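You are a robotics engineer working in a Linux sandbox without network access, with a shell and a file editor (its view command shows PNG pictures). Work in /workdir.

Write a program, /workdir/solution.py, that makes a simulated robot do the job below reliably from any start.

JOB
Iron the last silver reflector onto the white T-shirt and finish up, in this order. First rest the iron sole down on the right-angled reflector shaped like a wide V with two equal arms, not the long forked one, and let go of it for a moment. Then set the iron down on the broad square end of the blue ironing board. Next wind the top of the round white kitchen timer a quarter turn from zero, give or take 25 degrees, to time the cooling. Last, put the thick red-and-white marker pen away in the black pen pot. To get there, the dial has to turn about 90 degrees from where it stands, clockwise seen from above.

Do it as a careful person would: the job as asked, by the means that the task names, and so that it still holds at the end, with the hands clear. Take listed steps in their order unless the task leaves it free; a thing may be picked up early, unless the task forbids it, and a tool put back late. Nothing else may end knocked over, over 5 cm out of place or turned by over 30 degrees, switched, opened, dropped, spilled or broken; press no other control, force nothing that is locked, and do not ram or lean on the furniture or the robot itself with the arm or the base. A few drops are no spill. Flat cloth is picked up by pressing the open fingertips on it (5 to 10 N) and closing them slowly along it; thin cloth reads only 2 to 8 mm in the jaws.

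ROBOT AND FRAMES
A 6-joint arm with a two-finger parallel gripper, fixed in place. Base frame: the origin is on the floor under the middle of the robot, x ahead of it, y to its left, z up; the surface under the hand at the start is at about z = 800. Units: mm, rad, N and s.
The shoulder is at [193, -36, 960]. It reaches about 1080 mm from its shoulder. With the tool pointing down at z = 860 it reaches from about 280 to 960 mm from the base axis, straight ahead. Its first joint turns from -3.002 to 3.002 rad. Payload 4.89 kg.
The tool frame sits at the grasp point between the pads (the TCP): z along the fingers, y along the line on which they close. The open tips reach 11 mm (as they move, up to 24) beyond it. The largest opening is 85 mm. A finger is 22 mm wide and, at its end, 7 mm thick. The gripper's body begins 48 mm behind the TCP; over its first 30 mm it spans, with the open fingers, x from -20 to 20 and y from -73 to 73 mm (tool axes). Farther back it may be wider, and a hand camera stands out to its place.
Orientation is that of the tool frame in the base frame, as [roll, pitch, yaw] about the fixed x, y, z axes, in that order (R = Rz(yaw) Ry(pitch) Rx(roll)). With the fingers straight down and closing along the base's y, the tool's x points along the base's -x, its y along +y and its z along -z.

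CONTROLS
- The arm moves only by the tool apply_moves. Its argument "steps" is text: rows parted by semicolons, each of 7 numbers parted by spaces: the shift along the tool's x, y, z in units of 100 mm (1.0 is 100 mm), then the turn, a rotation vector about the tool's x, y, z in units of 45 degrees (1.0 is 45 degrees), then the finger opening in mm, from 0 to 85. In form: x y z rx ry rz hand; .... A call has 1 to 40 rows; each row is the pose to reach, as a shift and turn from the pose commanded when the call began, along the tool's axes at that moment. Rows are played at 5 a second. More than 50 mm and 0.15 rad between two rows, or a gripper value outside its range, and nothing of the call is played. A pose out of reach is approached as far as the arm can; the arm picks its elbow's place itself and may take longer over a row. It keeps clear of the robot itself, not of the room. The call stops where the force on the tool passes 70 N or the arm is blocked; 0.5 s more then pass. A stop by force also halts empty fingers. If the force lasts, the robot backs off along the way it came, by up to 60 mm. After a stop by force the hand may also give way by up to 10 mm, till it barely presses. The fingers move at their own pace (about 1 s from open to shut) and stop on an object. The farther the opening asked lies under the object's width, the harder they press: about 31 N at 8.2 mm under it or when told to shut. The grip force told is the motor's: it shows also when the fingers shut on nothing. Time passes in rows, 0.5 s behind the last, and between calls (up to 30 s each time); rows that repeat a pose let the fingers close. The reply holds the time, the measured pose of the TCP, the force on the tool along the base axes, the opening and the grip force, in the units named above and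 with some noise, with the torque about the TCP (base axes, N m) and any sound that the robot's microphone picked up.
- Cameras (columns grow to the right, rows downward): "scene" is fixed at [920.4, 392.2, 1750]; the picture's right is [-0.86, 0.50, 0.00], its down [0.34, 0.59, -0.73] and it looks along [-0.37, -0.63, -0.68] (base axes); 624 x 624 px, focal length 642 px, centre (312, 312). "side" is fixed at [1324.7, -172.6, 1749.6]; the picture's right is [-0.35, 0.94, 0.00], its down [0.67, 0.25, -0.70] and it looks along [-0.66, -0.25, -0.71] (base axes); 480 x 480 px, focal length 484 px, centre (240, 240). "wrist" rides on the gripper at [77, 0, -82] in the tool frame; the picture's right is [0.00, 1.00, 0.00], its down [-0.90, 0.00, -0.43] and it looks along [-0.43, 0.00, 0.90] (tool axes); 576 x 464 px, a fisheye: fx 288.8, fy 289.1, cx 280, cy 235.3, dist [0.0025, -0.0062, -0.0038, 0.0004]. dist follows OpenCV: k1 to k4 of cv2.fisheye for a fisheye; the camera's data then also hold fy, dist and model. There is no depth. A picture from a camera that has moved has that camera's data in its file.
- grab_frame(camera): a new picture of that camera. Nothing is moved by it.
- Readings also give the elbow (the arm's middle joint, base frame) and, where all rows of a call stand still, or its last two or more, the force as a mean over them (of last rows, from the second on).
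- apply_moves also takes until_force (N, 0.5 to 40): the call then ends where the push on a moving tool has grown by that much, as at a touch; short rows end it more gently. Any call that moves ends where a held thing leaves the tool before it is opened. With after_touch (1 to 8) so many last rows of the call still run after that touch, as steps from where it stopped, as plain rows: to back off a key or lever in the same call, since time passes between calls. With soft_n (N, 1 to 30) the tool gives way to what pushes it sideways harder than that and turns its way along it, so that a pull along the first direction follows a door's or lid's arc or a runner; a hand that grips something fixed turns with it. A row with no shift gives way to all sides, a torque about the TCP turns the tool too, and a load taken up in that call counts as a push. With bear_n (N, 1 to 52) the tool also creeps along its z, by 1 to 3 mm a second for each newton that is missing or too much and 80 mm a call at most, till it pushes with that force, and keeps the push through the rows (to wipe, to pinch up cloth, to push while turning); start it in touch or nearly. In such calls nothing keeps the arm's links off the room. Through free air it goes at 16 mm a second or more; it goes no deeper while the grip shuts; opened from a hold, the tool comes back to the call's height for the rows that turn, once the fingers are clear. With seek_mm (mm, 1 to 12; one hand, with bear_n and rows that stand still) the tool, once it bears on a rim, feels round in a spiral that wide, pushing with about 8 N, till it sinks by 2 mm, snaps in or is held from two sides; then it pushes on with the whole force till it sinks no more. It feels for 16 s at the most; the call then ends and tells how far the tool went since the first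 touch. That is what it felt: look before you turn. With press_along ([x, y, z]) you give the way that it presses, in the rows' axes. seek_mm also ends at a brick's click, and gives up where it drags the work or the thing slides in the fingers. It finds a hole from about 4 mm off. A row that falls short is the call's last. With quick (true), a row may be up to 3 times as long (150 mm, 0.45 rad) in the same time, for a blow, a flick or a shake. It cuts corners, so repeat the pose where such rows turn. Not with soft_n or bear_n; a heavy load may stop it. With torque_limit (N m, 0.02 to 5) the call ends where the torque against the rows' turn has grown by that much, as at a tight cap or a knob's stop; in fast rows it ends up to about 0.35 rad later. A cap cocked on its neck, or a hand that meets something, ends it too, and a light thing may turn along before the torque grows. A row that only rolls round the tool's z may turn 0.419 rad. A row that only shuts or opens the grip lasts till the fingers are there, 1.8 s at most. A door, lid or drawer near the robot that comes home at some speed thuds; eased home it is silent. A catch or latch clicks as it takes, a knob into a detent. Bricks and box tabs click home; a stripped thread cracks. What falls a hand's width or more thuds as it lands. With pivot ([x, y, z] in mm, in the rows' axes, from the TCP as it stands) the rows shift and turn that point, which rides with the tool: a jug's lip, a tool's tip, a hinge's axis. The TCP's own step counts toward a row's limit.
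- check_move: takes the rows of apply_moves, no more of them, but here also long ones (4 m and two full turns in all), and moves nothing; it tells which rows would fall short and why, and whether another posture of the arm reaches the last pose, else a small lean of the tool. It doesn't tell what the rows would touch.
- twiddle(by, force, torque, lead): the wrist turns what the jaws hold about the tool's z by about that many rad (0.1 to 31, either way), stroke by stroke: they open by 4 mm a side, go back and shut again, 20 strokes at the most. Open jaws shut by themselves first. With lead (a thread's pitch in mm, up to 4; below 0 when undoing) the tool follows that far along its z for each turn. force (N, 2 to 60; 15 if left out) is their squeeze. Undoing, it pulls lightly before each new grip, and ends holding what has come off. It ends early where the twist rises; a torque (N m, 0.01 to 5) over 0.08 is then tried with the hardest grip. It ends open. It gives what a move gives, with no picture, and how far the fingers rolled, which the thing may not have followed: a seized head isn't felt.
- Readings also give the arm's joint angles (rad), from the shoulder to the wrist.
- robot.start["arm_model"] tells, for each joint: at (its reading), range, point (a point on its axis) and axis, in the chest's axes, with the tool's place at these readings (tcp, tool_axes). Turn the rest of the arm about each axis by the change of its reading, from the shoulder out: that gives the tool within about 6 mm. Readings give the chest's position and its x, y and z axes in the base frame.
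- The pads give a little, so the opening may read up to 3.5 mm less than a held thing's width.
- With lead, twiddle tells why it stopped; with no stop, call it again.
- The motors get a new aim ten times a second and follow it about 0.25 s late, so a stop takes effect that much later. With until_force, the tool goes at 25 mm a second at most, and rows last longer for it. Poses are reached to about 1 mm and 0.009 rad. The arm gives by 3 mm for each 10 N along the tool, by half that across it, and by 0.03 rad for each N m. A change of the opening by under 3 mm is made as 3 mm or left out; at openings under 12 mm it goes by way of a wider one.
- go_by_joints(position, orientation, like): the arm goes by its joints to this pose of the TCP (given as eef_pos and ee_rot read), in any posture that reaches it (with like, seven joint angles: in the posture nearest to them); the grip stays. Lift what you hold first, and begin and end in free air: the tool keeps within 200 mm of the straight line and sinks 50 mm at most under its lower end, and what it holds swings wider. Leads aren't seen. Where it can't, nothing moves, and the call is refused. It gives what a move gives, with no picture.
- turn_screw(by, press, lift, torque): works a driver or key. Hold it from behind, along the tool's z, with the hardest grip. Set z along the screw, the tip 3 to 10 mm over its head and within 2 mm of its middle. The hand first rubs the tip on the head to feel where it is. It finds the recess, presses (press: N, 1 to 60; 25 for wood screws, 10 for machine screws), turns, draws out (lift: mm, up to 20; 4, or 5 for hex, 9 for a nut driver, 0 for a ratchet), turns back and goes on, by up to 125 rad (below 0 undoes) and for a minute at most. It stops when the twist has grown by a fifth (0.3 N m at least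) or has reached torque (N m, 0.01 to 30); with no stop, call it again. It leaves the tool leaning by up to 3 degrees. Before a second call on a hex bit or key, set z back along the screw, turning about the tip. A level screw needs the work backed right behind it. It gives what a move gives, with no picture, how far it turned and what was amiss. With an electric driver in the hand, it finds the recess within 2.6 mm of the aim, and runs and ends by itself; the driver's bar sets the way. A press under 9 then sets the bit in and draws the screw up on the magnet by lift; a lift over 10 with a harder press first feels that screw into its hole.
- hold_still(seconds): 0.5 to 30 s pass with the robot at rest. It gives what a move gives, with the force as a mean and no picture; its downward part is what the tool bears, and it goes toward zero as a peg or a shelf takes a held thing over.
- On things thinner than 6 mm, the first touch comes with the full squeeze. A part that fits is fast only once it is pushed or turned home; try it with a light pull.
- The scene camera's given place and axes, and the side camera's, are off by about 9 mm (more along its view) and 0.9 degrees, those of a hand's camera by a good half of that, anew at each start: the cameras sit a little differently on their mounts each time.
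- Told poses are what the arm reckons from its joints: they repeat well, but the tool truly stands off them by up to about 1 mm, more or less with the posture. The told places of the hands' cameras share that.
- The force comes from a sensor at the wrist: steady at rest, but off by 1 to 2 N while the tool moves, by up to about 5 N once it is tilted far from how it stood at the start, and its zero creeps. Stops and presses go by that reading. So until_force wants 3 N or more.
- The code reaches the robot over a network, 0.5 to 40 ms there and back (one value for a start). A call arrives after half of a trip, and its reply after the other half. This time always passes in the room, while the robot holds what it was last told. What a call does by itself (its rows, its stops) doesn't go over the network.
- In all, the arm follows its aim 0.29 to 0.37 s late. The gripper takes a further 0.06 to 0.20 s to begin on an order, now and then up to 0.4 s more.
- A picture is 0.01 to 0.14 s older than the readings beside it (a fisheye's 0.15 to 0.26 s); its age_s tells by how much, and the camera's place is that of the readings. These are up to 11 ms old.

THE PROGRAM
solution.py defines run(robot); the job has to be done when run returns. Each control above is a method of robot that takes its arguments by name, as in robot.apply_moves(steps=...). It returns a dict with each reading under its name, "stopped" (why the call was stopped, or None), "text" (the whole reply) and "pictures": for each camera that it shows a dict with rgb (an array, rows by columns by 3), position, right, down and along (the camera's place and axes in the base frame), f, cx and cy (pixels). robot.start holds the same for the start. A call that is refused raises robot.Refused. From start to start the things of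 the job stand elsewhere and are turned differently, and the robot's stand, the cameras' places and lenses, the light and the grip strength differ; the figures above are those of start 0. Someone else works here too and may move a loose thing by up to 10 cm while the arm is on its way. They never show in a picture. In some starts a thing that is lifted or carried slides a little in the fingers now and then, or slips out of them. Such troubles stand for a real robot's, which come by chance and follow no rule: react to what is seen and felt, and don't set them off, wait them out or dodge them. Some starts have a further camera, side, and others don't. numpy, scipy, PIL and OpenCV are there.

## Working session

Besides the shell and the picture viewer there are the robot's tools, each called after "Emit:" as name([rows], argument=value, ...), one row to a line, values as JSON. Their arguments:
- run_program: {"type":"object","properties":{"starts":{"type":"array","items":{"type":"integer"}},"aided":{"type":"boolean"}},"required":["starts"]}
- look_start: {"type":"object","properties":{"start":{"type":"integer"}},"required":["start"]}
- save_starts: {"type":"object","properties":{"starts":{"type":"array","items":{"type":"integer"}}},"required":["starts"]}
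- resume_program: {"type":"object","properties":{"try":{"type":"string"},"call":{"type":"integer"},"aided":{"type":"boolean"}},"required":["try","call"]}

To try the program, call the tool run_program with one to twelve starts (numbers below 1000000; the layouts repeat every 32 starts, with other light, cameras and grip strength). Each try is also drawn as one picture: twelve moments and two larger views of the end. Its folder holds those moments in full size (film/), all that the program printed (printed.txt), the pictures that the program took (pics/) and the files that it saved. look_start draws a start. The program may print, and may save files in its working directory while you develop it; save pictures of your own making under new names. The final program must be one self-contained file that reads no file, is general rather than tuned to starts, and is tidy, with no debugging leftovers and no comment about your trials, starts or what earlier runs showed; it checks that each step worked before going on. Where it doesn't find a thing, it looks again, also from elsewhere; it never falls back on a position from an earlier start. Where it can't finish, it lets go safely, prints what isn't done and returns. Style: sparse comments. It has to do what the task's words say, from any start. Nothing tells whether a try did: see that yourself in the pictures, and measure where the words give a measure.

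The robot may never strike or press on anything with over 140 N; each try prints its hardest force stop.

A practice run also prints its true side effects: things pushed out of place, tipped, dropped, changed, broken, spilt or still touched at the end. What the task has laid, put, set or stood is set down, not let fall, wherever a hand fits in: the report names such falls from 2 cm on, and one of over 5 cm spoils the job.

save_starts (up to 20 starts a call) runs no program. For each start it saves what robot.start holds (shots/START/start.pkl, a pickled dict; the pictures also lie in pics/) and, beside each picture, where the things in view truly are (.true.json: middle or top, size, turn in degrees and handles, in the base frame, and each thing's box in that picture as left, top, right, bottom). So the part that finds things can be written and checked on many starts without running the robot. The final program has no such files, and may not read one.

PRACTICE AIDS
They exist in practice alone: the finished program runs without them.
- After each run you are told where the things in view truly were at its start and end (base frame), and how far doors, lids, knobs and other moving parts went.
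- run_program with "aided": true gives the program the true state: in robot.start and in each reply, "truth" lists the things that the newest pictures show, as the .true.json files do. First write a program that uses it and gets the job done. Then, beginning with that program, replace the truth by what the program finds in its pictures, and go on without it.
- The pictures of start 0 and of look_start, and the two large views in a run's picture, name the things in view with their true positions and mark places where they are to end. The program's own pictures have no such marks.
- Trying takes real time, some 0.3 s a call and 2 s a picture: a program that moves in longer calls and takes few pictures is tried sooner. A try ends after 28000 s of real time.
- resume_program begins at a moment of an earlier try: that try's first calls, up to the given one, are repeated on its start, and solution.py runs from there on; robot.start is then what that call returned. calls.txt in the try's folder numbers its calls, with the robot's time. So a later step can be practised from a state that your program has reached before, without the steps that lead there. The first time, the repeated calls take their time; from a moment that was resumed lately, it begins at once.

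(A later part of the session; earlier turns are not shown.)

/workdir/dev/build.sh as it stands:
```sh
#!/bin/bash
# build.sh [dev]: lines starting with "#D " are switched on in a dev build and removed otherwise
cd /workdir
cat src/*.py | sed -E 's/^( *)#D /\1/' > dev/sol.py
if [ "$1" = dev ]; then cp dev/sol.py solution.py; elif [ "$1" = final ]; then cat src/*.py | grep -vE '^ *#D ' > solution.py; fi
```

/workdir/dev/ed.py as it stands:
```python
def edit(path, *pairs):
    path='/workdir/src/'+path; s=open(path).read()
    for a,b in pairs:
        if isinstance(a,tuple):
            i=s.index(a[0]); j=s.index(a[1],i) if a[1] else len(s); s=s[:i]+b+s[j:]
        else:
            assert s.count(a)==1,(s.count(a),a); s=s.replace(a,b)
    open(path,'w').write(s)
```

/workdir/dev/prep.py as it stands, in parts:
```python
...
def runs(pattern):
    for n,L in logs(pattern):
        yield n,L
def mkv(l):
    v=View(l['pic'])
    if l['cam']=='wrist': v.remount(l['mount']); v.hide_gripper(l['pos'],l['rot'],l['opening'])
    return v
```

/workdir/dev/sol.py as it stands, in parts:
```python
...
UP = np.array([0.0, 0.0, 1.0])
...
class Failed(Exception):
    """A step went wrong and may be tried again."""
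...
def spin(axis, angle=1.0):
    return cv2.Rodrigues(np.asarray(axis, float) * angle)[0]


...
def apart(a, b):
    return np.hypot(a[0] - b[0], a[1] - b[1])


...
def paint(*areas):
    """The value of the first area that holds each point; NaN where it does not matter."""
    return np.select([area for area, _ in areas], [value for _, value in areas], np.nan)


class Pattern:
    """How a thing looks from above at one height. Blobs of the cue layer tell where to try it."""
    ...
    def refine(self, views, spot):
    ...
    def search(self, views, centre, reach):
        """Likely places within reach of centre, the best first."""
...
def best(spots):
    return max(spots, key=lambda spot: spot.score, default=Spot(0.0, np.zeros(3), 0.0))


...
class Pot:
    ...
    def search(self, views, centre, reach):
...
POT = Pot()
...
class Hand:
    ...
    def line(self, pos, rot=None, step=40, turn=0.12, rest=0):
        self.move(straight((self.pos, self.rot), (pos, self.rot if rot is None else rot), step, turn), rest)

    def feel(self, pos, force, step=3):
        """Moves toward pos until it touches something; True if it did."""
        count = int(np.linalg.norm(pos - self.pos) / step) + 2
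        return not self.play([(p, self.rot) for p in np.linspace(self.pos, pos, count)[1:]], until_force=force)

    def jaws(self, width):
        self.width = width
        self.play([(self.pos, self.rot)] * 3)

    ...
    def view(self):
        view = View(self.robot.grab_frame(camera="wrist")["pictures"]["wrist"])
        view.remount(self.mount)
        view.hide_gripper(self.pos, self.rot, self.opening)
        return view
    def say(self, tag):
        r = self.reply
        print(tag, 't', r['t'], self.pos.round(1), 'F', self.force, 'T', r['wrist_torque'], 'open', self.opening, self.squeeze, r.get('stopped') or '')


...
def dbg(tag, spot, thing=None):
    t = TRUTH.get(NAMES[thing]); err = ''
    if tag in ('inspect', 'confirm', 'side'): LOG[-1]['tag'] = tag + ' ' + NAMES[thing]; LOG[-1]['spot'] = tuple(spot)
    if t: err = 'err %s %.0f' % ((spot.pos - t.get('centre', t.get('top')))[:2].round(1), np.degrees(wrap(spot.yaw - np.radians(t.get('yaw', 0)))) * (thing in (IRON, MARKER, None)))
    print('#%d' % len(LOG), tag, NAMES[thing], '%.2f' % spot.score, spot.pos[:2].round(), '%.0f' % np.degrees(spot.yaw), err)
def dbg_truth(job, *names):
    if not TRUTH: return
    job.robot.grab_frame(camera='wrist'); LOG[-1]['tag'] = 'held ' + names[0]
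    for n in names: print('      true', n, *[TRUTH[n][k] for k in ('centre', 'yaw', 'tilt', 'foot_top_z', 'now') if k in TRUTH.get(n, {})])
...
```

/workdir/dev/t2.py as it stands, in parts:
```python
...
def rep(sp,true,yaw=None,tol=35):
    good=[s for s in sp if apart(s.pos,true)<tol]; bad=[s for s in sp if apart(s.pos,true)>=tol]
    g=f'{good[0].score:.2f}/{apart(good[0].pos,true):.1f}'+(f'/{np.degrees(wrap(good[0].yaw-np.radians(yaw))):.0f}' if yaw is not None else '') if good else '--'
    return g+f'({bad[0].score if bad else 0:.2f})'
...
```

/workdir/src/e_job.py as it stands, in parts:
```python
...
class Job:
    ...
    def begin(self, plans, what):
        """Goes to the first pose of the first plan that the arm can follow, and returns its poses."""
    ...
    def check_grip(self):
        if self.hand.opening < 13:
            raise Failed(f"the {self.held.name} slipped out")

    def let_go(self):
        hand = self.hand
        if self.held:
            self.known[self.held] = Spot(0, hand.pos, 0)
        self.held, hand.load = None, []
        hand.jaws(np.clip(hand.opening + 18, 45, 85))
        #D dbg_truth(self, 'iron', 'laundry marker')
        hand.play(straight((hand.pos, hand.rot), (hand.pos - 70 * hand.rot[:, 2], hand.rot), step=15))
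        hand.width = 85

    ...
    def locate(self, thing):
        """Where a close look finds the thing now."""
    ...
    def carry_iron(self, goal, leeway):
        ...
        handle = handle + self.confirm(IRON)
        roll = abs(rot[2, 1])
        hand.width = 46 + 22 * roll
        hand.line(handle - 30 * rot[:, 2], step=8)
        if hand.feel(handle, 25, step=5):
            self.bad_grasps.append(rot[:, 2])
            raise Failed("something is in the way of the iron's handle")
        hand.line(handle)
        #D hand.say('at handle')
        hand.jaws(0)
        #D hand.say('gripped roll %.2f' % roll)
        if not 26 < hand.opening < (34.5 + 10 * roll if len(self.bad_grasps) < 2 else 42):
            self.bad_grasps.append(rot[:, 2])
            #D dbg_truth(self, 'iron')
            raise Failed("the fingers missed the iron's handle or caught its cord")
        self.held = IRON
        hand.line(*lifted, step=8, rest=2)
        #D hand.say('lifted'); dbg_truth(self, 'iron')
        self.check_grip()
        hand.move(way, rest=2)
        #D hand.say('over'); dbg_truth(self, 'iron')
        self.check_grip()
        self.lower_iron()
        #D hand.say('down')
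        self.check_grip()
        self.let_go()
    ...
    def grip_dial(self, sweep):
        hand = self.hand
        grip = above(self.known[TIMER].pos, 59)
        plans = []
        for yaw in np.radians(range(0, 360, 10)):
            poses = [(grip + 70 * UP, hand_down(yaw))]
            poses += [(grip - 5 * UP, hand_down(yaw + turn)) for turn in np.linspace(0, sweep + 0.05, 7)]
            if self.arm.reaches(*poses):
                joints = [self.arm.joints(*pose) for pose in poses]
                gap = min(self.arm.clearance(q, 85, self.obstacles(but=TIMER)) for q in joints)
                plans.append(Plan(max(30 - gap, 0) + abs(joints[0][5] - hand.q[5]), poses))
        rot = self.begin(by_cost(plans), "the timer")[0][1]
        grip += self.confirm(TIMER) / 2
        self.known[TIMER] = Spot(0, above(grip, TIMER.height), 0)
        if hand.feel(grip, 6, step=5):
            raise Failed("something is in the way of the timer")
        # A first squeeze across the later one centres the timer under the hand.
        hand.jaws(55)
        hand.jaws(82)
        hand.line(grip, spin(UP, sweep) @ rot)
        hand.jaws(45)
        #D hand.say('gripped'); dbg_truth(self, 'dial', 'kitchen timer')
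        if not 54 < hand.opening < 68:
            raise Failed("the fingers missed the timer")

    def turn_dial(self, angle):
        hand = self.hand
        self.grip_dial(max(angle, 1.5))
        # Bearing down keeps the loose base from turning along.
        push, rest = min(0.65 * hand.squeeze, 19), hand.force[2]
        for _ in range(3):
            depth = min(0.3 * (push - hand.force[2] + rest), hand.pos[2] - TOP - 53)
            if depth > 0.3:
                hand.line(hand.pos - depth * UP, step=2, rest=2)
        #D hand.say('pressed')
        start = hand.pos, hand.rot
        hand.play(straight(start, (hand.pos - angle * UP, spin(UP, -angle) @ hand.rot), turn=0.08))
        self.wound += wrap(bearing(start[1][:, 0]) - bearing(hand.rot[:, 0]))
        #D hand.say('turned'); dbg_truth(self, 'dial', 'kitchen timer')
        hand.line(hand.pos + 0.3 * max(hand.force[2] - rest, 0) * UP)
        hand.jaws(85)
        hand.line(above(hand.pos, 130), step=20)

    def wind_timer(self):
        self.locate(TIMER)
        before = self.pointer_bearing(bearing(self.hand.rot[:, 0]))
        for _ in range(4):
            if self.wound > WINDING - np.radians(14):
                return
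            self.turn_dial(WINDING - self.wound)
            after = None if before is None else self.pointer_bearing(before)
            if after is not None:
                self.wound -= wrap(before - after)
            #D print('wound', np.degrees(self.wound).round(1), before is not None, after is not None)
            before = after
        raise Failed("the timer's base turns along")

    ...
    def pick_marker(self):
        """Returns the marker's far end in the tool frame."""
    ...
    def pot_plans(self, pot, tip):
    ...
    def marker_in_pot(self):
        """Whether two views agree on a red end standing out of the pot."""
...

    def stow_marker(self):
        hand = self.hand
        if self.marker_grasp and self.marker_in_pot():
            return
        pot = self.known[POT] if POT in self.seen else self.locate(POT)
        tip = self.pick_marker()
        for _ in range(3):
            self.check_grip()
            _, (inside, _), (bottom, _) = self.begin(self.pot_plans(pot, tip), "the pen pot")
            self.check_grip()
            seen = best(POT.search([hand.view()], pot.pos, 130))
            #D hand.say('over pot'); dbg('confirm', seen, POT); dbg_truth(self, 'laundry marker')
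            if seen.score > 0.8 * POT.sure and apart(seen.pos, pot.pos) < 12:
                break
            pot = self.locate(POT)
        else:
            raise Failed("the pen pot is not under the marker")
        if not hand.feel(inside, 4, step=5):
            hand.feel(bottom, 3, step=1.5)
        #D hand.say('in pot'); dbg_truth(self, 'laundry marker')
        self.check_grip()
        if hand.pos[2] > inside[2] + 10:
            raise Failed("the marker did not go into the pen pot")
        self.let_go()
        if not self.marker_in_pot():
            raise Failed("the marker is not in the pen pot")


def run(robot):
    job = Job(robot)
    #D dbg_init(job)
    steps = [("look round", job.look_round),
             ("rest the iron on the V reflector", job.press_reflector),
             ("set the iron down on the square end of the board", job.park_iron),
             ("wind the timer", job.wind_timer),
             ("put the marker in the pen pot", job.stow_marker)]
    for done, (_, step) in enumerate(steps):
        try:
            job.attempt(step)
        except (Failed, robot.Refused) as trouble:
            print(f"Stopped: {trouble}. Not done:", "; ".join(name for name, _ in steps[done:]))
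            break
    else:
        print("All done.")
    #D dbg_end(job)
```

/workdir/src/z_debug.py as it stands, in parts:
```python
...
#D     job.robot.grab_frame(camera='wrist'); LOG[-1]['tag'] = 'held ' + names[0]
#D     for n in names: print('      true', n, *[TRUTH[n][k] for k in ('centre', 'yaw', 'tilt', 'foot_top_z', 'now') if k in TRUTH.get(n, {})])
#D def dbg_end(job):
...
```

```bash
cd /workdir/dev && python3 - <<'E'
from ed import edit
edit('e_job.py',
(("    def stow_marker(","def run("),'''    def pot_stands(self, pot, within):
        self.check_grip()
        seen = best(POT.search([self.hand.view()], pot.pos, 130))
        #D self.hand.say('at pot'); dbg('confirm', seen, POT); dbg_show('laundry marker')
        return seen.score > 0.8 * POT.sure and apart(seen.pos, pot.pos) < within

    def lower_into_pot(self, pot, tip):
        """True once the marker stands on the floor of the pot."""
        hand = self.hand
        self.check_grip()
        over, inside, bottom = (pos for pos, _ in self.begin(self.pot_plans(pot, tip), "the pen pot"))
        if not self.pot_stands(pot, 12):
            return False
        if not hand.feel(inside, 4, step=5):
            hand.feel(bottom, 3, step=1.5)
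        if self.pot_stands(pot, 20) and hand.pos[2] < inside[2] + 10:
            return True
        hand.line(over, step=20)
        return False

    def stow_marker(self):
        if self.marker_grasp and self.marker_in_pot():
            return
        pot = self.known[POT] if POT in self.seen else self.locate(POT)
        tip = self.pick_marker()
        if not any(self.lower_into_pot(self.locate(POT) if again else pot, tip) for again in range(3)):
            raise Failed("the marker did not go into the pen pot")
        self.let_go()
        if not self.marker_in_pot():
            raise Failed("the marker is not in the pen pot")


'''),
('''        #D hand.say('at handle')
''','''        #D hand.say('at handle'); dbg('confirm', IRON.refine([hand.view()], self.known[IRON]), IRON)
'''),
(("        hand.jaws(55)\n","    def turn_dial"),'''        self.squeeze_dial(55)
        hand.jaws(82)
        hand.line(grip, spin(UP, sweep) @ rot)
        self.squeeze_dial(45)
        #D hand.say('gripped'); dbg_show('dial', 'kitchen timer')

    def squeeze_dial(self, width):
        self.hand.jaws(width)
        if not 57 < self.hand.opening < 68:
            raise Failed("the fingers missed the timer")

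'''),
("min(0.65 * hand.squeeze, 19)","min(0.65 * hand.squeeze, 23)"),
("#D hand.say('turned'); dbg_truth(self, 'dial', 'kitchen timer')","#D hand.say('turned')"),
("after is not None)\n","after is not None); dbg_show('dial', 'kitchen timer')\n"),
("#D hand.say('lifted'); dbg_truth(self, 'iron')","#D hand.say('lifted')"),
("        #D dbg_truth(self, 'iron', 'laundry marker')\n",""),
)
edit('z_debug.py',("#D     for n in names: print","#D     dbg_show(*names)\n#D def dbg_show(*names):\n#D     for n in names: print"))
E
./build.sh dev; cat > t4.py <<'E'
from t2 import *
def looks(x,y):
    body, around = (y < 9) & (np.abs(x) < 69), (y < 22) & (np.abs(x) < 82)
    barrel = body & (x > -61) & (x < 20)
    return {"pale": paint((barrel, 1), (body, 0)), "red": paint((barrel, 0), (body, 1), (around, 0)), "foil": paint((body,1),(around,0))}
M2=Pattern("marker", 10, 84, 2, looks, "red", blob=11, anchor=44, sure=0.72)
def looks(x,y):
    body, around = (y < 9) & (np.abs(x) < 69), (y < 22) & (np.abs(x) < 82)
    barrel = body & (x > -61) & (x < 20)
    return {"pale": paint((barrel, 1), (body, 0)), "red": paint((barrel, 0), (body, 1), (around, 0))}
M3=Pattern("marker", 10, 84, 2, looks, "red", blob=11, anchor=44, sure=0.72)
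for n,L in runs('01[13]*'):
    for l in L[2:7:2]+[l for l in L if l['tag'] in('inspect laundry marker','confirm laundry marker')][:2]:
        t=l['T'].get('laundry marker'); v=mkv(l); p=np.array(t['centre'])
        print(*[rep(M.search([v],p,900 if l['tag']=='survey' else 190),p,t['yaw'],tol=15) for M in (MARKER,M2,M3)],end=' | ')
    print()
E
python3 t4.py
```

```text
--(0.41) --(0.39) --(0.50) | 0.85/5.0/-0(0.50) 0.67/5.9/1(0.57) 0.85/5.1/-0(0.73) | 0.54/4.2/-0(0.38) 0.46/4.6/1(0.38) 0.54/5.5/-0(0.48) | 0.91/1.7/-1(0.61) 0.71/1.7/-1(0.48) 0.89/1.7/-1(0.42) | 0.91/3.5/-1(0.60) 0.68/3.3/-1(0.46) 0.90/3.6/-1(0.69) | 
--(0.41) --(0.40) --(0.57) | 0.83/9.4/-1(0.51) 0.62/9.8/-1(0.55) 0.83/9.5/-1(0.78) | --(0.36) --(0.42) --(0.53) | 
--(0.39) --(0.40) --(0.49) | 0.86/1.7/-0(0.47) 0.67/1.7/-0(0.48) 0.85/1.8/-0(0.67) | --(0.44) --(0.35) --(0.61) | 0.91/1.9/-1(0.60) 0.72/1.9/-1(0.43) 0.90/1.9/-1(0.64) | 0.89/3.3/-0(0.58) 0.69/3.3/0(0.52) 0.89/3.6/-0(0.80) | 
--(0.00) --(0.00) --(0.00) | 0.84/11.1/-0(0.53) 0.62/11.1/-0(0.53) 0.85/11.3/-0(0.77) | --(0.38) --(0.41) --(0.51) | 0.90/1.6/-0(0.59) 0.67/1.8/0(0.59) 0.90/1.4/-0(0.80) | 0.82/0.2/-0(0.58) 0.62/0.3/-0(0.53) 0.84/0.3/-0(0.84) | 
--(0.00) --(0.00) --(0.00) | 0.87/12.8/-1(0.58) 0.60/13.4/-3(0.54) 0.87/13.1/-1(0.69) | --(0.45) --(0.42) --(0.61) | 0.92/1.5/-0(0.60) 0.67/1.8/-0(0.53) 0.91/1.7/-0(0.80) | 0.90/0.3/-0(0.46) 0.69/0.2/-0(0.41) 0.89/0.3/-0(0.59) | 
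--(0.00) --(0.00) --(0.00) | --(0.78) --(0.62) --(0.81) | --(0.36) --(0.42) --(0.49) | 0.90/1.8/0(0.49) 0.69/1.8/0(0.43) 0.89/1.8/0(0.57) | 0.86/1.7/0(0.38) 0.64/1.9/0(0.40) 0.83/1.8/-0(0.56) | 
--(0.39) --(0.42) --(0.52) | 0.90/6.5/0(0.45) 0.70/7.0/1(0.50) 0.89/6.4/0(0.72) | --(0.74) --(0.56) --(0.73) | 
--(0.40) --(0.40) --(0.50) | 0.83/4.2/1(0.47) 0.66/5.0/2(0.52) 0.86/4.1/0(0.65) | --(0.40) --(0.39) --(0.52) | 0.93/1.4/0(0.58) 0.69/1.6/0(0.41) 0.92/1.5/0(0.54) | 0.87/3.1/0(0.42) 0.72/3.7/1(0.44) 0.91/3.8/-0(0.61) | 
--(0.41) --(0.40) --(0.57) | 0.83/9.4/-1(0.53) 0.62/9.5/-0(0.54) 0.83/9.4/-1(0.80) | --(0.36) --(0.41) --(0.53) | 
--(0.38) --(0.39) --(0.48) | 0.84/5.6/-1(0.57) 0.67/7.1/1(0.47) 0.85/5.6/-1(0.62) | --(0.42) --(0.47) --(0.56) | 0.89/2.3/-1(0.60) 0.69/2.0/-1(0.31) 0.87/2.3/-1(0.59) | 0.90/2.9/-1(0.40) 0.69/2.9/-1(0.34) 0.89/2.9/-1(0.46) | 
--(0.00) --(0.00) --(0.00) | --(0.81) --(0.64) --(0.84) | --(0.43) --(0.40) --(0.51) | 0.92/1.1/-0(0.58) 0.69/1.1/0(0.49) 0.92/1.2/0(0.76) | --(0.55) --(0.44) --(0.57) | 
--(0.38) --(0.30) --(0.37) | 0.89/3.0/0(0.58) 0.62/2.8/1(0.41) 0.85/2.8/0(0.56) | --(0.47) --(0.43) --(0.58) | 0.90/1.5/-0(0.58) 0.64/1.2/-1(0.44) 0.88/1.5/-0(0.65) | 0.85/1.4/0(0.43) 0.62/1.5/0(0.36) 0.82/1.4/0(0.51) | 
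--(0.00) --(0.00) --(0.00) | --(0.78) --(0.63) --(0.81) | --(0.36) --(0.41) --(0.48) | 0.90/1.6/0(0.49) 0.69/1.7/0(0.43) 0.89/1.7/0(0.57) | 0.88/2.0/0(0.43) 0.68/2.1/0(0.36) 0.86/2.0/0(0.49) | 
--(0.39) --(0.40) --(0.51) | 0.90/6.4/-0(0.46) 0.68/7.1/1(0.51) 0.89/6.5/0(0.72) | --(0.75) --(0.57) --(0.74) | 
```

```bash
cd /workdir && wc -l src/* && cat src/a_head.py src/b_view.py src/c_find.py
```

```text
   64 src/a_head.py
  117 src/b_view.py
  154 src/c_find.py
  192 src/d_arm.py
  480 src/e_job.py
   33 src/z_debug.py
 1040 total
"""Iron the V reflector on, park the iron, wind the timer and put the marker in its pot. Units: mm, rad, N."""
from collections import namedtuple
from itertools import combinations, islice, product

import cv2
import numpy as np
from scipy.optimize import least_squares, minimize
from scipy.spatial.transform import Rotation

TOP = 800.0
UP = np.array([0.0, 0.0, 1.0])
CAMERA = np.array([77.0, 0.0, -82.0])

Spot = namedtuple("Spot", "score pos yaw")


class Failed(Exception):
    """A step went wrong and may be tried again."""


class Lost(Failed):
    """A thing was not found anywhere."""


def unit(v):
    return np.asarray(v, float) / np.linalg.norm(v)


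def wrap(angle):
    return (angle + np.pi) % (2 * np.pi) - np.pi


def heading(angle):
    return np.array([np.cos(angle), np.sin(angle), 0.0])


def bearing(v):
    return np.arctan2(v[1], v[0])


def spin(axis, angle=1.0):
    return cv2.Rodrigues(np.asarray(axis, float) * angle)[0]


def above(point, height):
    return np.array([point[0], point[1], TOP + height])


def apart(a, b):
    return np.hypot(a[0] - b[0], a[1] - b[1])


def blur(image, sigma):
    return cv2.GaussianBlur(image, (0, 0), sigma)


def by_cost(options):
    return sorted(options, key=lambda option: option[0])


def tip_reach(opening):
    return 24 - 13 * (opening / 85) ** 2


# ---------------------------------------------------------------- cameras

class View:
    """A picture with its camera model."""

    def __init__(self, pic):
        self.rgb = np.asarray(pic["rgb"], np.float32)
        self.told = np.array(pic["position"], float), np.array([pic["right"], pic["down"], pic["along"]], float)
        self.origin, self.axes = self.told
        self.focal = np.array([pic["f"], pic.get("fy", pic["f"])])
        self.centre = np.array([pic["cx"], pic["cy"]]) - 0.5
        self.dist = np.array(pic["dist"]) if pic.get("model") == "fisheye" else None
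        self.clear = np.ones(self.rgb.shape[:2], np.float32)
        if self.dist is not None:
            rows, cols = np.indices(self.clear.shape)
            self.clear[np.hypot(cols - self.centre[0], rows - self.centre[1]) > self.focal[0]] = 0
        grey = self.rgb.mean(axis=2)
        self.light = np.log(grey + 12)
        cloth = np.log(cv2.medianBlur(np.uint8(grey), 75) + 12.0).astype(np.float32)
        self.foil = np.minimum(np.abs(self.light - cloth), 0.12)
        low, high = np.percentile(grey, [95, 99])
        white = np.median(self.rgb[(grey >= low) & (grey <= high)], axis=0) + 1
        r, g, b = np.moveaxis(self.rgb / np.clip(white / white.mean(), 0.85, 1.15), 2, 0)
        self.red = np.clip((r - np.maximum(g, b)) / (r + 25) - 0.15, 0, 0.3)
        self.blue = np.clip((b - r) / (b + 60) - 0.05, 0, 0.08)
        self.pale = np.minimum(np.minimum(g, b) / max(white.mean(), 150), 1)

    def remount(self, error):
        origin, axes = self.told
        self.origin, self.axes = origin + error[:3] @ axes, spin(error[3:]) @ axes

    def hide_gripper(self, pos, rot, opening):
        half, tip = opening / 2, tip_reach(opening)
        pad = [(13, half - 2, tip + 3), (13, half + 13, tip + 3), (13, half - 2, tip - 42), (16, half + 24, tip - 36)]
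        links = [(22, half, tip - 34), (22, half + 36, tip - 38), (22, 2, -72), (22, 78, -80)]
        body = [(22, 0, -58), (22, 45, -58), (38, 0, -74), (38, 45, -74), (0, 0, -90), (0, 45, -90)]
        for part, side in product((pad, links, body), (1, -1)):
            corners = np.vstack([np.array(part) * (front, side, 1) for front in (1, -1)])
            hull = cv2.convexHull(self.pixel(pos + corners @ rot.T).astype(np.int32))
            cv2.fillConvexPoly(self.clear, hull, 0)
            cv2.polylines(self.clear, [hull], True, 0, 10)

    def bend(self, angle):
        return 1 + sum(k * angle ** (2 * i + 2) for i, k in enumerate(self.dist))

    def pixel(self, points):
        c = (np.asarray(points, float) - self.origin) @ self.axes.T
        if self.dist is None:
            flat = c[..., :2] / np.maximum(c[..., 2:], 1)
        else:
            r = np.maximum(np.linalg.norm(c[..., :2], axis=-1, keepdims=True), 1e-9)
            angle = np.arctan2(r, c[..., 2:])
            flat = c[..., :2] / r * angle * self.bend(np.minimum(angle, 1.4))
        return flat * self.focal + self.centre

    def drop(self, pixels, z):
        """Where the rays through these pixels meet the level z."""
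        flat = (np.asarray(pixels, float) - self.centre) / self.focal
        r = np.maximum(np.linalg.norm(flat, axis=-1, keepdims=True), 1e-9)
        angle = np.arctan(r)
        if self.dist is not None:
            for _ in range(4):
                angle = r / self.bend(angle)
        ray = np.concatenate([flat / r * np.sin(angle), np.cos(angle)], axis=-1) @ self.axes
        return self.origin + ray * (z - self.origin[2]) / np.minimum(ray[..., 2:], -1e-3)

    def sample(self, points, *layers):
        px = self.pixel(points).astype(np.float32)
        return [cv2.remap(getattr(self, name), px[..., 0], px[..., 1], cv2.INTER_LINEAR) for name in layers]


def level_grid(centre, reach, cell):
    steps = np.arange(-round(reach / cell), round(reach / cell) + 1) * cell
    x, y = np.meshgrid(steps, steps)
    return np.dstack([x, y, np.zeros_like(x)]) + centre


def mount_error(views, centre):
    """The shift and turn of the hand camera on its mount that make its pictures of the work top agree."""
    cell, half, slack = 2.0, 11, 11
    grid = level_grid(above(centre, 1), 700, cell)
    maps = []
    for view in views:
        light, clear = view.sample(grid, "light", "clear")
        clear[np.linalg.norm(grid - view.origin, axis=2) > 700] = 0
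        maps.append((view, blur(light, 0.8) - blur(light, 5),
                     cv2.erode(np.uint8(clear > 0.99), np.ones((31, 31)), borderValue=0)))
    pairs = []
    for (a, map_a, clear_a), (b, map_b, clear_b) in combinations(maps, 2):
        corners = cv2.goodFeaturesToTrack(np.tanh(8 * map_a), 150, 0.02, 12, mask=clear_a & clear_b, blockSize=11)
        matches = []
        for x, y in [] if corners is None else corners[:, 0]:
            patch = cv2.getRectSubPix(map_a, (2 * half + 1,) * 2, (x, y))
            window = cv2.getRectSubPix(map_b, (2 * (half + slack) + 1,) * 2, (x, y))
            score = cv2.resize(cv2.matchTemplate(window, patch, cv2.TM_CCOEFF_NORMED), None, fx=9, fy=9,
                               interpolation=cv2.INTER_LANCZOS4)
            _, best, _, at = cv2.minMaxLoc(score)
            if best > 0.65:
                here = grid[int(y), int(x)]
                matches.append((here, here + np.append((np.array(at) - 4) / 9 - slack, 0) * cell))
        if matches:
            pairs.append((a, a.pixel([m[0] for m in matches]), b, b.pixel([m[1] for m in matches])))
    spread = np.array([3, 3, 3, 0.006, 0.006, 0.006])

    def misfit(x):
        for view in views:
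            view.remount(x * spread)
        gaps = [(a.drop(pa, TOP + 1) - b.drop(pb, TOP + 1))[:, :2].ravel() for a, pa, b, pb in pairs]
        return np.concatenate(gaps + [x])

    x = np.zeros(6)
    for scale in (5, 1):
        x = least_squares(misfit, x, loss="cauchy", f_scale=scale).x
    #D print('calib', sum(len(p[1]) for p in pairs), np.median(np.abs(misfit(x))).round(2), (x * spread).round(4))
    return x * spread


# ---------------------------------------------------------------- finding things

def peaks(field, grid, radius, count, floor):
    tops = (field >= cv2.dilate(field, np.ones((2 * radius + 1,) * 2))) & (field > floor)
    order = np.argsort(-field[tops])[:count]
    return [Spot(score, pos, 0.0) for score, pos in zip(field[tops][order], grid[tops][order])]


def paint(*areas):
    """The value of the first area that holds each point; NaN where it does not matter."""
    return np.select([area for area, _ in areas], [value for _, value in areas], np.nan)


class Pattern:
    """How a thing looks from above at one height. Blobs of the cue layer tell where to try it."""

    FLAT = {"light": 0.08, "pale": 0.05, "red": 0.008, "blue": 0.01, "foil": 0.01}

    def __init__(self, name, height, size, cell, looks, cue, blob, anchor, sure, turns=60, needed=0.8):
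        self.name, self.height, self.size, self.sure = name, height, size, sure
        self.cue, self.blob, self.anchor, self.turns, self.needed = cue, blob, anchor, turns, needed
        x, y, _ = spin(UP, 0.3) @ level_grid(np.zeros(3), size, cell).reshape(-1, 3).T
        layers = looks(x, np.abs(y))
        used = np.isfinite(list(layers.values())).any(axis=0)
        self.x, self.y = x[used], y[used]
        self.layers = {layer: values[used] for layer, values in layers.items()}

    def likeness(self, views, poses):
        x, y, yaw = np.atleast_2d(poses).T[..., None]
        c, s = np.cos(yaw), np.sin(yaw)
        points = np.dstack(np.broadcast_arrays(x + c * self.x - s * self.y, y + s * self.x + c * self.y,
                                               TOP + self.height))
        sums = np.zeros((len(self.layers), 3, len(points)))
        cover = 0
        for view in views:
            clear, *seen = view.sample(points, "clear", *self.layers)
            cover = cover + clear.mean(axis=1)
            for total, got, (layer, want) in zip(sums, seen, self.layers.items()):
                weight = clear * np.isfinite(want) + 1e-9
                a, b = (v - np.average(v + 0 * weight, 1, weight)[:, None] for v in (got, np.nan_to_num(want)))
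                total += [(weight * v).sum(axis=1) for v in (a * b, a * a + self.FLAT[layer] ** 2, b * b)]
        match = (sums[:, 0] / np.sqrt(sums[:, 1] * sums[:, 2] + 1e-9)).mean(axis=0)
        return match * np.minimum(cover / self.needed, 1)

    def refine(self, views, spot):
        start = np.array([spot.pos[0], spot.pos[1], spot.yaw])
        scale = np.array([1, 1, 1 / self.size])
        simplex = np.vstack([np.zeros(3), np.eye(3) * max(2, self.blob / 3)])
        best = minimize(lambda d: -self.likeness(views, start + d * scale)[0], np.zeros(3), method="Nelder-Mead",
                        options={"initial_simplex": simplex, "xatol": 0.2, "fatol": 1e-3, "maxfev": 120})
        pose = start + best.x * scale
        return Spot(-best.fun, above(pose, self.height), wrap(pose[2]))

    def search(self, views, centre, reach):
        """Likely places within reach of centre, the best first."""
        cell = max(2, self.blob / 5)
        sigma = self.blob / cell
        grid = level_grid(above(centre, self.height), reach + abs(self.anchor), cell)
        yaws = np.arange(self.turns) * 2 * np.pi / self.turns
        tried = []
        for view in views:
            cue, clear = view.sample(grid, self.cue, "clear")
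            field = (blur(cue * clear, sigma) - blur(cue * clear, 1.6 * sigma)) * clear
            for seed in peaks(field, grid, int(sigma) + 1, 10, 1e-3):
                poses = np.column_stack([seed.pos[0] - self.anchor * np.cos(yaws),
                                         seed.pos[1] - self.anchor * np.sin(yaws), yaws])
                scores = self.likeness(views, poses)
                for k in np.flatnonzero(scores >= np.maximum(np.roll(scores, 1), np.roll(scores, -1))):
                    tried.append(Spot(scores[k], poses[k], yaws[k]))
        return best_first([self.refine(views, spot) for spot in best_first(tried, 8)[:4]])


def best_first(spots, gap=40):
    kept = []
    for spot in sorted(spots, key=lambda s: -s.score):
        if all(apart(spot.pos, other.pos) > gap for other in kept):
            kept.append(spot)
    return kept


def best(spots):
    return max(spots, key=lambda spot: spot.score, default=Spot(0.0, np.zeros(3), 0.0))


def board_half_width(x):
    return np.interp(x, (-1250, -1200, -1100, -720, 105, 135, 148), (0, 48, 85, 183, 183, 140, 60), -1, -1)


def board_looks(x, y):
    on, around, middle = y < board_half_width(x), (y < 240) & (np.abs(x + 390) < 860), np.abs(x + 390)
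    return {"blue": paint((middle < 300, np.nan), (on, 1), (around, 0)),
            "pale": paint((on & (middle < 180), 1), (middle < 320, np.nan), (around & (middle < 450), 0))}


def chevron_looks(x, y):
    along, across = 0.75 * y + 0.66 * (34 - x), 0.75 * (34 - x) - 0.66 * y
    beyond = np.maximum(np.abs(across - 11) - 11, along - 70)
    return {"foil": paint((beyond < 0, 1), (beyond < 16, 0))}


def iron_looks(x, y):
    top = y < np.interp(x, (-80, -62, -61, 22, 23, 70, 77), (20, 21, 15, 15, 22, 18, 8), 0, 0)
    strip = y < np.interp(x, (-74, -55, -20, 32), (3, 9, 12, 12), 0, 0)
    changing = (np.hypot(x - 25.5, y) < 7) | ((y < 12.5) & (x > 31) & (x < 71))
    lamp = np.hypot(x - 4.7, y)
    return {"light": paint((changing, np.nan), (lamp < 5.8, 0.8), (strip, 0), (top, 1)),
            "red": paint((changing, np.nan), (lamp < 5, 1), (top, 0))}


def marker_looks(x, y):
    body, around = (y < 9) & (np.abs(x) < 69), (y < 22) & (np.abs(x) < 82)
    barrel = body & (x > -61) & (x < 20)
    return {"pale": paint((barrel, 1), (around, 0)), "red": paint((barrel, 0), (body, 1), (around, 0))}


def timer_looks(x, y):
    r = np.hypot(x, y)
    return {"light": paint((r < 31.5, 1), (r < 44, 0))}


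class Pot:
    """The wire pot shows as two rings, one above the other; its shadow has only the lower."""

    name, height, radius, sure = "pen pot", 98, 39, 0.3

    def search(self, views, centre, reach):
        cell = 1.5
        x, y, _ = np.moveaxis(level_grid(np.zeros(3), 48, cell), 2, 0)
        ring = np.exp(-0.5 * ((np.hypot(x, y) - self.radius) / 2) ** 2)
        ring, twice = ring / ring.sum(), 2 * np.arctan2(y, x)
        levels = []
        for height in (5, self.height - 2):
            grid = level_grid(above(centre, height), reach + 48, cell)
            votes = cover = 0
            for view in views:
                light, clear = view.sample(grid, "light", "clear")
                clear *= np.clip((800 - np.linalg.norm(grid - view.origin, axis=2)) / 300, 0, 1)
                gy, gx = np.gradient(blur(light, 0.8))
                weight = clear / (gx * gx + gy * gy + 0.025 ** 2)
                votes = (votes + cv2.filter2D((gx * gx - gy * gy) * weight, -1, ring * np.cos(twice))
                         + cv2.filter2D(2 * gx * gy * weight, -1, ring * np.sin(twice)))
                cover = cover + cv2.filter2D(clear, -1, ring)
            levels.append(np.maximum(votes / (cover + 0.3), 0))
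        return peaks(np.sqrt(levels[0] * levels[1]), grid, 20, 4, 0.01)


BOARD = Pattern("ironing board", 0, 1300, 16, board_looks, "pale", blob=130, anchor=-390, sure=0.6, needed=0.4)
CHEVRON = Pattern("V reflector", 3, 80, 2.5, chevron_looks, "foil", blob=22, anchor=8, sure=0.74, turns=36)
IRON = Pattern("iron", 126, 82, 1.5, iron_looks, "red", blob=3.5, anchor=4.7, sure=0.58)
MARKER = Pattern("marker", 10, 84, 2, marker_looks, "red", blob=11, anchor=44, sure=0.72)
TIMER = Pattern("timer", 46, 45, 1.5, timer_looks, "pale", blob=20, anchor=0, sure=0.8, turns=1)
POT = Pot()
```

```bash
cd /workdir && cat src/d_arm.py src/z_debug.py; cat dev/build.sh dev/brief.sh dev/ed.py
```

```text
# ---------------------------------------------------------------- moving

def hand_down(yaw, pitch=0.0, roll=0.0):
    """Tool axes with the camera side toward yaw; pitch swings the fingers toward that side."""
    x, y = heading(yaw), heading(yaw - np.pi / 2)
    return spin(x, roll) @ spin(y, pitch) @ np.column_stack([x, y, -UP])


def paced(path, step, turn):
    """Poses along path(0..1), eased at both ends, at most step and turn apart."""
    count = 1
    while True:
        t = np.linspace(0, 1, count + 1)
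        poses = [path(s) for s in (t + t * t * (3 - 2 * t)) / 2]
        excess = max(max(np.linalg.norm(b[0] - a[0]) / step, np.linalg.norm(b[1] - a[1]) / 2 ** 0.5 / turn)
                     for a, b in zip(poses, poses[1:]))
        if excess <= 1:
            return poses[1:]
        count = int(count * excess) + 1


def straight(start, end, step=40, turn=0.12):
    twist = Rotation.from_matrix(end[1] @ start[1].T).as_rotvec()
    return paced(lambda s: (start[0] + s * (end[0] - start[0]), spin(twist, s) @ start[1]), step, turn)


class Arm:
    """Kinematics of the arm with its elbow up."""

    def __init__(self, start):
        model = start["arm_model"]
        point, axis = np.array(model["point"]), np.array(model["axis"])
        self.root = start["chest position"] + point[0]
        self.upper = np.linalg.norm(np.cross(point[3] - point[1], axis[1]))
        self.fore = np.linalg.norm(np.cross(point[4] - point[3], axis[1]))
        self.offset = (point[6] - point[0]) @ axis[1]
        self.wrist = (point[5] - point[6]) @ axis[5]
        self.tool = (model["tcp"] - point[5]) @ axis[6]
        self.low, self.high = (np.delete(model["range"], 2, axis=0) + (0.04, -0.04)).T
        self.low[0] = -1.9  # the mast stands behind the shoulder
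        self.low[2], self.high[2] = 0.2, 2.7

    def joints(self, pos, rot):
        c = pos - self.tool * rot[:, 2] - self.root
        radius = np.hypot(c[0], c[1])
        if radius < self.offset + 30:
            return None
        q1 = bearing(c) - np.arcsin(self.offset / radius)
        ahead, left = heading(q1), heading(q1 + np.pi / 2)
        q5 = np.arccos(np.clip(rot[:, 2] @ left, -1, 1))
        if np.sin(q5) < 0.3:
            return None
        w = (UP * (rot[:, 2] @ ahead) - ahead * rot[2, 2]) / np.sin(q5)
        c -= self.wrist * w
        cosine = ((c @ ahead) ** 2 + c[2] ** 2 - self.upper ** 2 - self.fore ** 2) / (2 * self.upper * self.fore)
        q3 = np.arccos(np.clip(cosine, -1, 1))
        q2 = np.arctan2(c @ ahead, c[2]) - np.arctan2(self.fore * np.sin(q3), self.upper + self.fore * cosine)
        q = np.array([q1, q2, q3, q2 + q3 + np.arctan2(w[2], w @ ahead), q5, np.arctan2(w @ rot[:, 1], -w @ rot[:, 0])])
        return q if np.all((q > self.low) & (q < self.high)) else None

    def reaches(self, *poses):
        """Whether the arm can follow these poses without having to unwind its wrist."""
        last = None
        for pose in poses:
            q = self.joints(*pose)
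            if q is None or (last is not None and np.abs(q - last).max() > 2):
                return False
            last = q
        return True

    def chain(self, q):
        ahead, left = heading(q[0]), heading(q[0] + np.pi / 2)
        tilts = np.cumsum([q[1], q[2], np.pi / 2 - q[3], np.pi / 2])[:, None]
        upper, fore, w, down = ahead * np.sin(tilts) + UP * np.cos(tilts)
        z, side = left * np.cos(q[4]) + down * np.sin(q[4]), left * np.sin(q[4]) - down * np.cos(q[4])
        c, s = np.cos(q[5]), np.sin(q[5])
        links = [self.upper * upper, self.fore * fore, self.offset * left, self.wrist * w, self.tool * z]
        return self.root + np.cumsum(links, axis=0), np.column_stack([side * s - w * c, side * c + w * s, z])

    def pose(self, q):
        points, rot = self.chain(q)
        return points[-1], rot

    def clearance(self, q, opening, obstacles, load=()):
        """The least gap from hand and wrist to upright cylinders (place, radius, height) on the work top."""
        points, rot = self.chain(q)
        half = opening / 2
        finger = np.array([(0, half + 4, 5, 13), (0, half + 10, -25, 15), (0, 0.6 * half + 30, -55, 22)])
        body = [(0, 0, -95, 42), (0, 0, -160, 45), (77, 0, -95, 30)]
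        balls = np.vstack([finger, finger * (1, -1, 1, 1), body, *load])
        centres = np.vstack([points[-1] + balls[:, :3] @ rot.T, points[:-1]])
        radii = np.append(balls[:, 3], [62] * 4)
        gaps = [(centres[:, 2] - TOP - radii)[6:]]
        for place, radius, height in obstacles:
            beside, over = apart(centres.T, place) - radius, centres[:, 2] - TOP - height
            gaps.append(np.hypot(np.maximum(beside, 0), np.maximum(over, 0)) - radii)
        return np.concatenate(gaps).min()

    def raised(self, pos, rot, height):
        """The pose lifted to this height, drawn in as far as the reach asks."""
        inward = bearing(self.root - pos)
        for pull, angle in product((0, 20, 40, 70, 100, 140, 190), np.radians([0, 180, 90, -90])):
            lifted = above(pos, max(height, pos[2] - TOP)) + pull * heading(inward + angle)
            if self.reaches((lifted, rot)):
                return lifted, rot
        return None


class Hand:
    def __init__(self, robot):
        self.robot, self.arm = robot, Arm(robot.start)
        self.width, self.load = 85, []
        self.mount = np.zeros(6)
        self.note(robot.start)

    def note(self, reply):
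        self.pos = np.array(reply["eef_pos"], float)
        self.rot = Rotation.from_euler("xyz", reply["ee_rot"]).as_matrix()
        self.q = np.delete(reply["joint angles"], 2)
        self.force = np.array(reply.get("mean force", reply["contact_force"]), float)
        self.opening, self.squeeze = reply["opening"], reply["gripper_force"]
        #D self.reply = reply

    def rows(self, poses):
        rows, last = [], np.zeros(3)
        for pos, rot in poses:
            turn = Rotation.from_matrix(self.rot.T @ rot).as_rotvec()
            if np.linalg.norm(turn - last) > np.pi:
                turn -= 2 * np.pi * unit(turn)
            last = turn
            rows.append((*(pos - self.pos) @ self.rot / 100, *turn / (np.pi / 4), self.width))
        return "; ".join(" ".join(f"{x:.5f}" for x in row) for row in rows)

    def allows(self, poses):
        """Whether the arm stays clear of the robot's own body."""
        stride = len(poses) // 40 + 1
        verdict = self.robot.check_move(steps=self.rows(poses[::-stride][::-1]))["text"]
        #D if 'fall short' in verdict:
        #D     import re; k = int(re.findall(r'\d+', verdict)[0]) - 1; P = poses[::-stride][::-1]
        #D     print('   ', verdict[18:230], len(P), self.arm.joints(*P[k - 1]), self.arm.joints(*P[k]))
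        return "would meet" not in verdict

    def play(self, poses, **options):
        """Runs through the poses; False if the move was stopped."""
        for first in range(0, len(poses), 40):
            reply = self.robot.apply_moves(steps=self.rows(poses[first:first + 40]), **options)
            self.note(reply)
            if reply["stopped"]:
                #D self.say('STOP')
                return False
        return True

    def move(self, poses, rest=0):
        if not self.play(poses + poses[-1:] * rest) or np.linalg.norm(self.pos - poses[-1][0]) > 12:
            #D self.say('SHORT of %s' % poses[-1][0].round())
            raise Failed("a move was cut short")

    def line(self, pos, rot=None, step=40, turn=0.12, rest=0):
        self.move(straight((self.pos, self.rot), (pos, self.rot if rot is None else rot), step, turn), rest)

    def feel(self, pos, force, step=3):
        """Moves toward pos until it touches something; True if it did."""
        count = int(np.linalg.norm(pos - self.pos) / step) + 2
        return not self.play([(p, self.rot) for p in np.linspace(self.pos, pos, count)[1:]], until_force=force)

    def jaws(self, width):
        self.width = width
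        self.play([(self.pos, self.rot)] * 3)

    def route(self, pos, rot, obstacles):
        """Up, across by the joints and down again, high enough to pass over everything."""
        obstacles = obstacles + [(pos, np.inf, 90)]
        for height in range(140, 420, 30):
            start, end = self.arm.raised(self.pos, self.rot, height), self.arm.raised(pos, rot, height)
            if not (start and end):
                continue
            a, b = self.arm.joints(*start), self.arm.joints(*end)
            if all(self.arm.clearance(q, self.width, obstacles, self.load) > 15 for q in np.linspace(a, b, 20)):
                across = paced(lambda s: self.arm.pose(a + s * (b - a)), 42, 0.125)
                return straight((self.pos, self.rot), start) + across + straight(end, (pos, rot), 25)
        return None

    def view(self):
        view = View(self.robot.grab_frame(camera="wrist")["pictures"]["wrist"])
        view.remount(self.mount)
        view.hide_gripper(self.pos, self.rot, self.opening)
        return view
    #D def say(self, tag):
    #D     r = self.reply
    #D     print(tag, 't', r['t'], self.pos.round(1), 'F', self.force, 'T', r['wrist_torque'], 'open', self.opening, self.squeeze, r.get('stopped') or '')

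#D import pickle
#D NAMES = {IRON: 'iron', TIMER: 'dial', POT: 'pen pot', MARKER: 'laundry marker', CHEVRON: 'chevron reflector', None: 'ironing board square end'}
#D TRUTH, LOG = {}, []
#D np.set_printoptions(suppress=True, precision=2)
#D class Cost(float):
#D     def __new__(c, v, what):
#D         o = float.__new__(c, v); o.what = what; return o
#D class Tap:
#D     def __init__(self, robot, job): self.r, self.job = robot, job
#D     def __getattr__(self, k): return getattr(self.r, k)
#D     def grab_frame(self, camera):
#D         r = self.r.grab_frame(camera=camera); h = self.job.hand
#D         TRUTH.update({t['name']: t for t in r.get('truth') or []})
#D         pic = dict(r['pictures'][camera]); pic['rgb'] = cv2.imencode('.jpg', pic['rgb'], [1, 97])[1]
#D         LOG.append(dict(tag='survey', cam=camera, pic=pic, pos=h.pos, rot=h.rot, opening=h.opening, T=dict(TRUTH), mount=h.mount, t=h.reply['t']))
#D         return r
#D def dbg_init(job):
#D     TRUTH.update({t['name']: t for t in job.robot.start.get('truth') or []})
#D     job.robot = job.hand.robot = Tap(job.robot, job)
#D def dbg(tag, spot, thing=None):
#D     t = TRUTH.get(NAMES[thing]); err = ''
#D     if tag in ('inspect', 'confirm', 'side'): LOG[-1]['tag'] = tag + ' ' + NAMES[thing]; LOG[-1]['spot'] = tuple(spot)
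#D     if t: err = 'err %s %.0f' % ((spot.pos - t.get('centre', t.get('top')))[:2].round(1), np.degrees(wrap(spot.yaw - np.radians(t.get('yaw', 0)))) * (thing in (IRON, MARKER, None)))
#D     print('#%d' % len(LOG), tag, NAMES[thing], '%.2f' % spot.score, spot.pos[:2].round(), '%.0f' % np.degrees(spot.yaw), err)
#D def dbg_truth(job, *names):
#D     if not TRUTH: return
#D     job.robot.grab_frame(camera='wrist'); LOG[-1]['tag'] = 'held ' + names[0]
#D     dbg_show(*names)
#D def dbg_show(*names):
#D     for n in names: print('      true', n, *[TRUTH[n][k] for k in ('centre', 'yaw', 'tilt', 'foot_top_z', 'now') if k in TRUTH.get(n, {})])
#D def dbg_end(job):
#D     pickle.dump(LOG, open('log.pkl', 'wb'))
#D     print(' ' * 2600)
#!/bin/bash
# build.sh [dev]: lines starting with "#D " are switched on in a dev build and removed otherwise
cd /workdir
cat src/*.py | sed -E 's/^( *)#D /\1/' > dev/sol.py
if [ "$1" = dev ]; then cp dev/sol.py solution.py; elif [ "$1" = final ]; then cat src/*.py | grep -vE '^ *#D ' > solution.py; fi
#!/bin/bash
# brief.sh RUNPREFIX [grep pattern]
for d in /workdir/runs/$1*; do echo "== $(basename $d)"; grep -E "${2:-Trouble|Stopped|left the tool|SHORT|Error|wound|^in pot [0-9]}" $d/printed.txt | cut -c1-${3:-170}; done
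def edit(path, *pairs):
    path='/workdir/src/'+path; s=open(path).read()
    for a,b in pairs:
        if isinstance(a,tuple):
            i=s.index(a[0]); j=s.index(a[1],i) if a[1] else len(s); s=s[:i]+b+s[j:]
        else:
            assert s.count(a)==1,(s.count(a),a); s=s.replace(a,b)
    open(path,'w').write(s)
```

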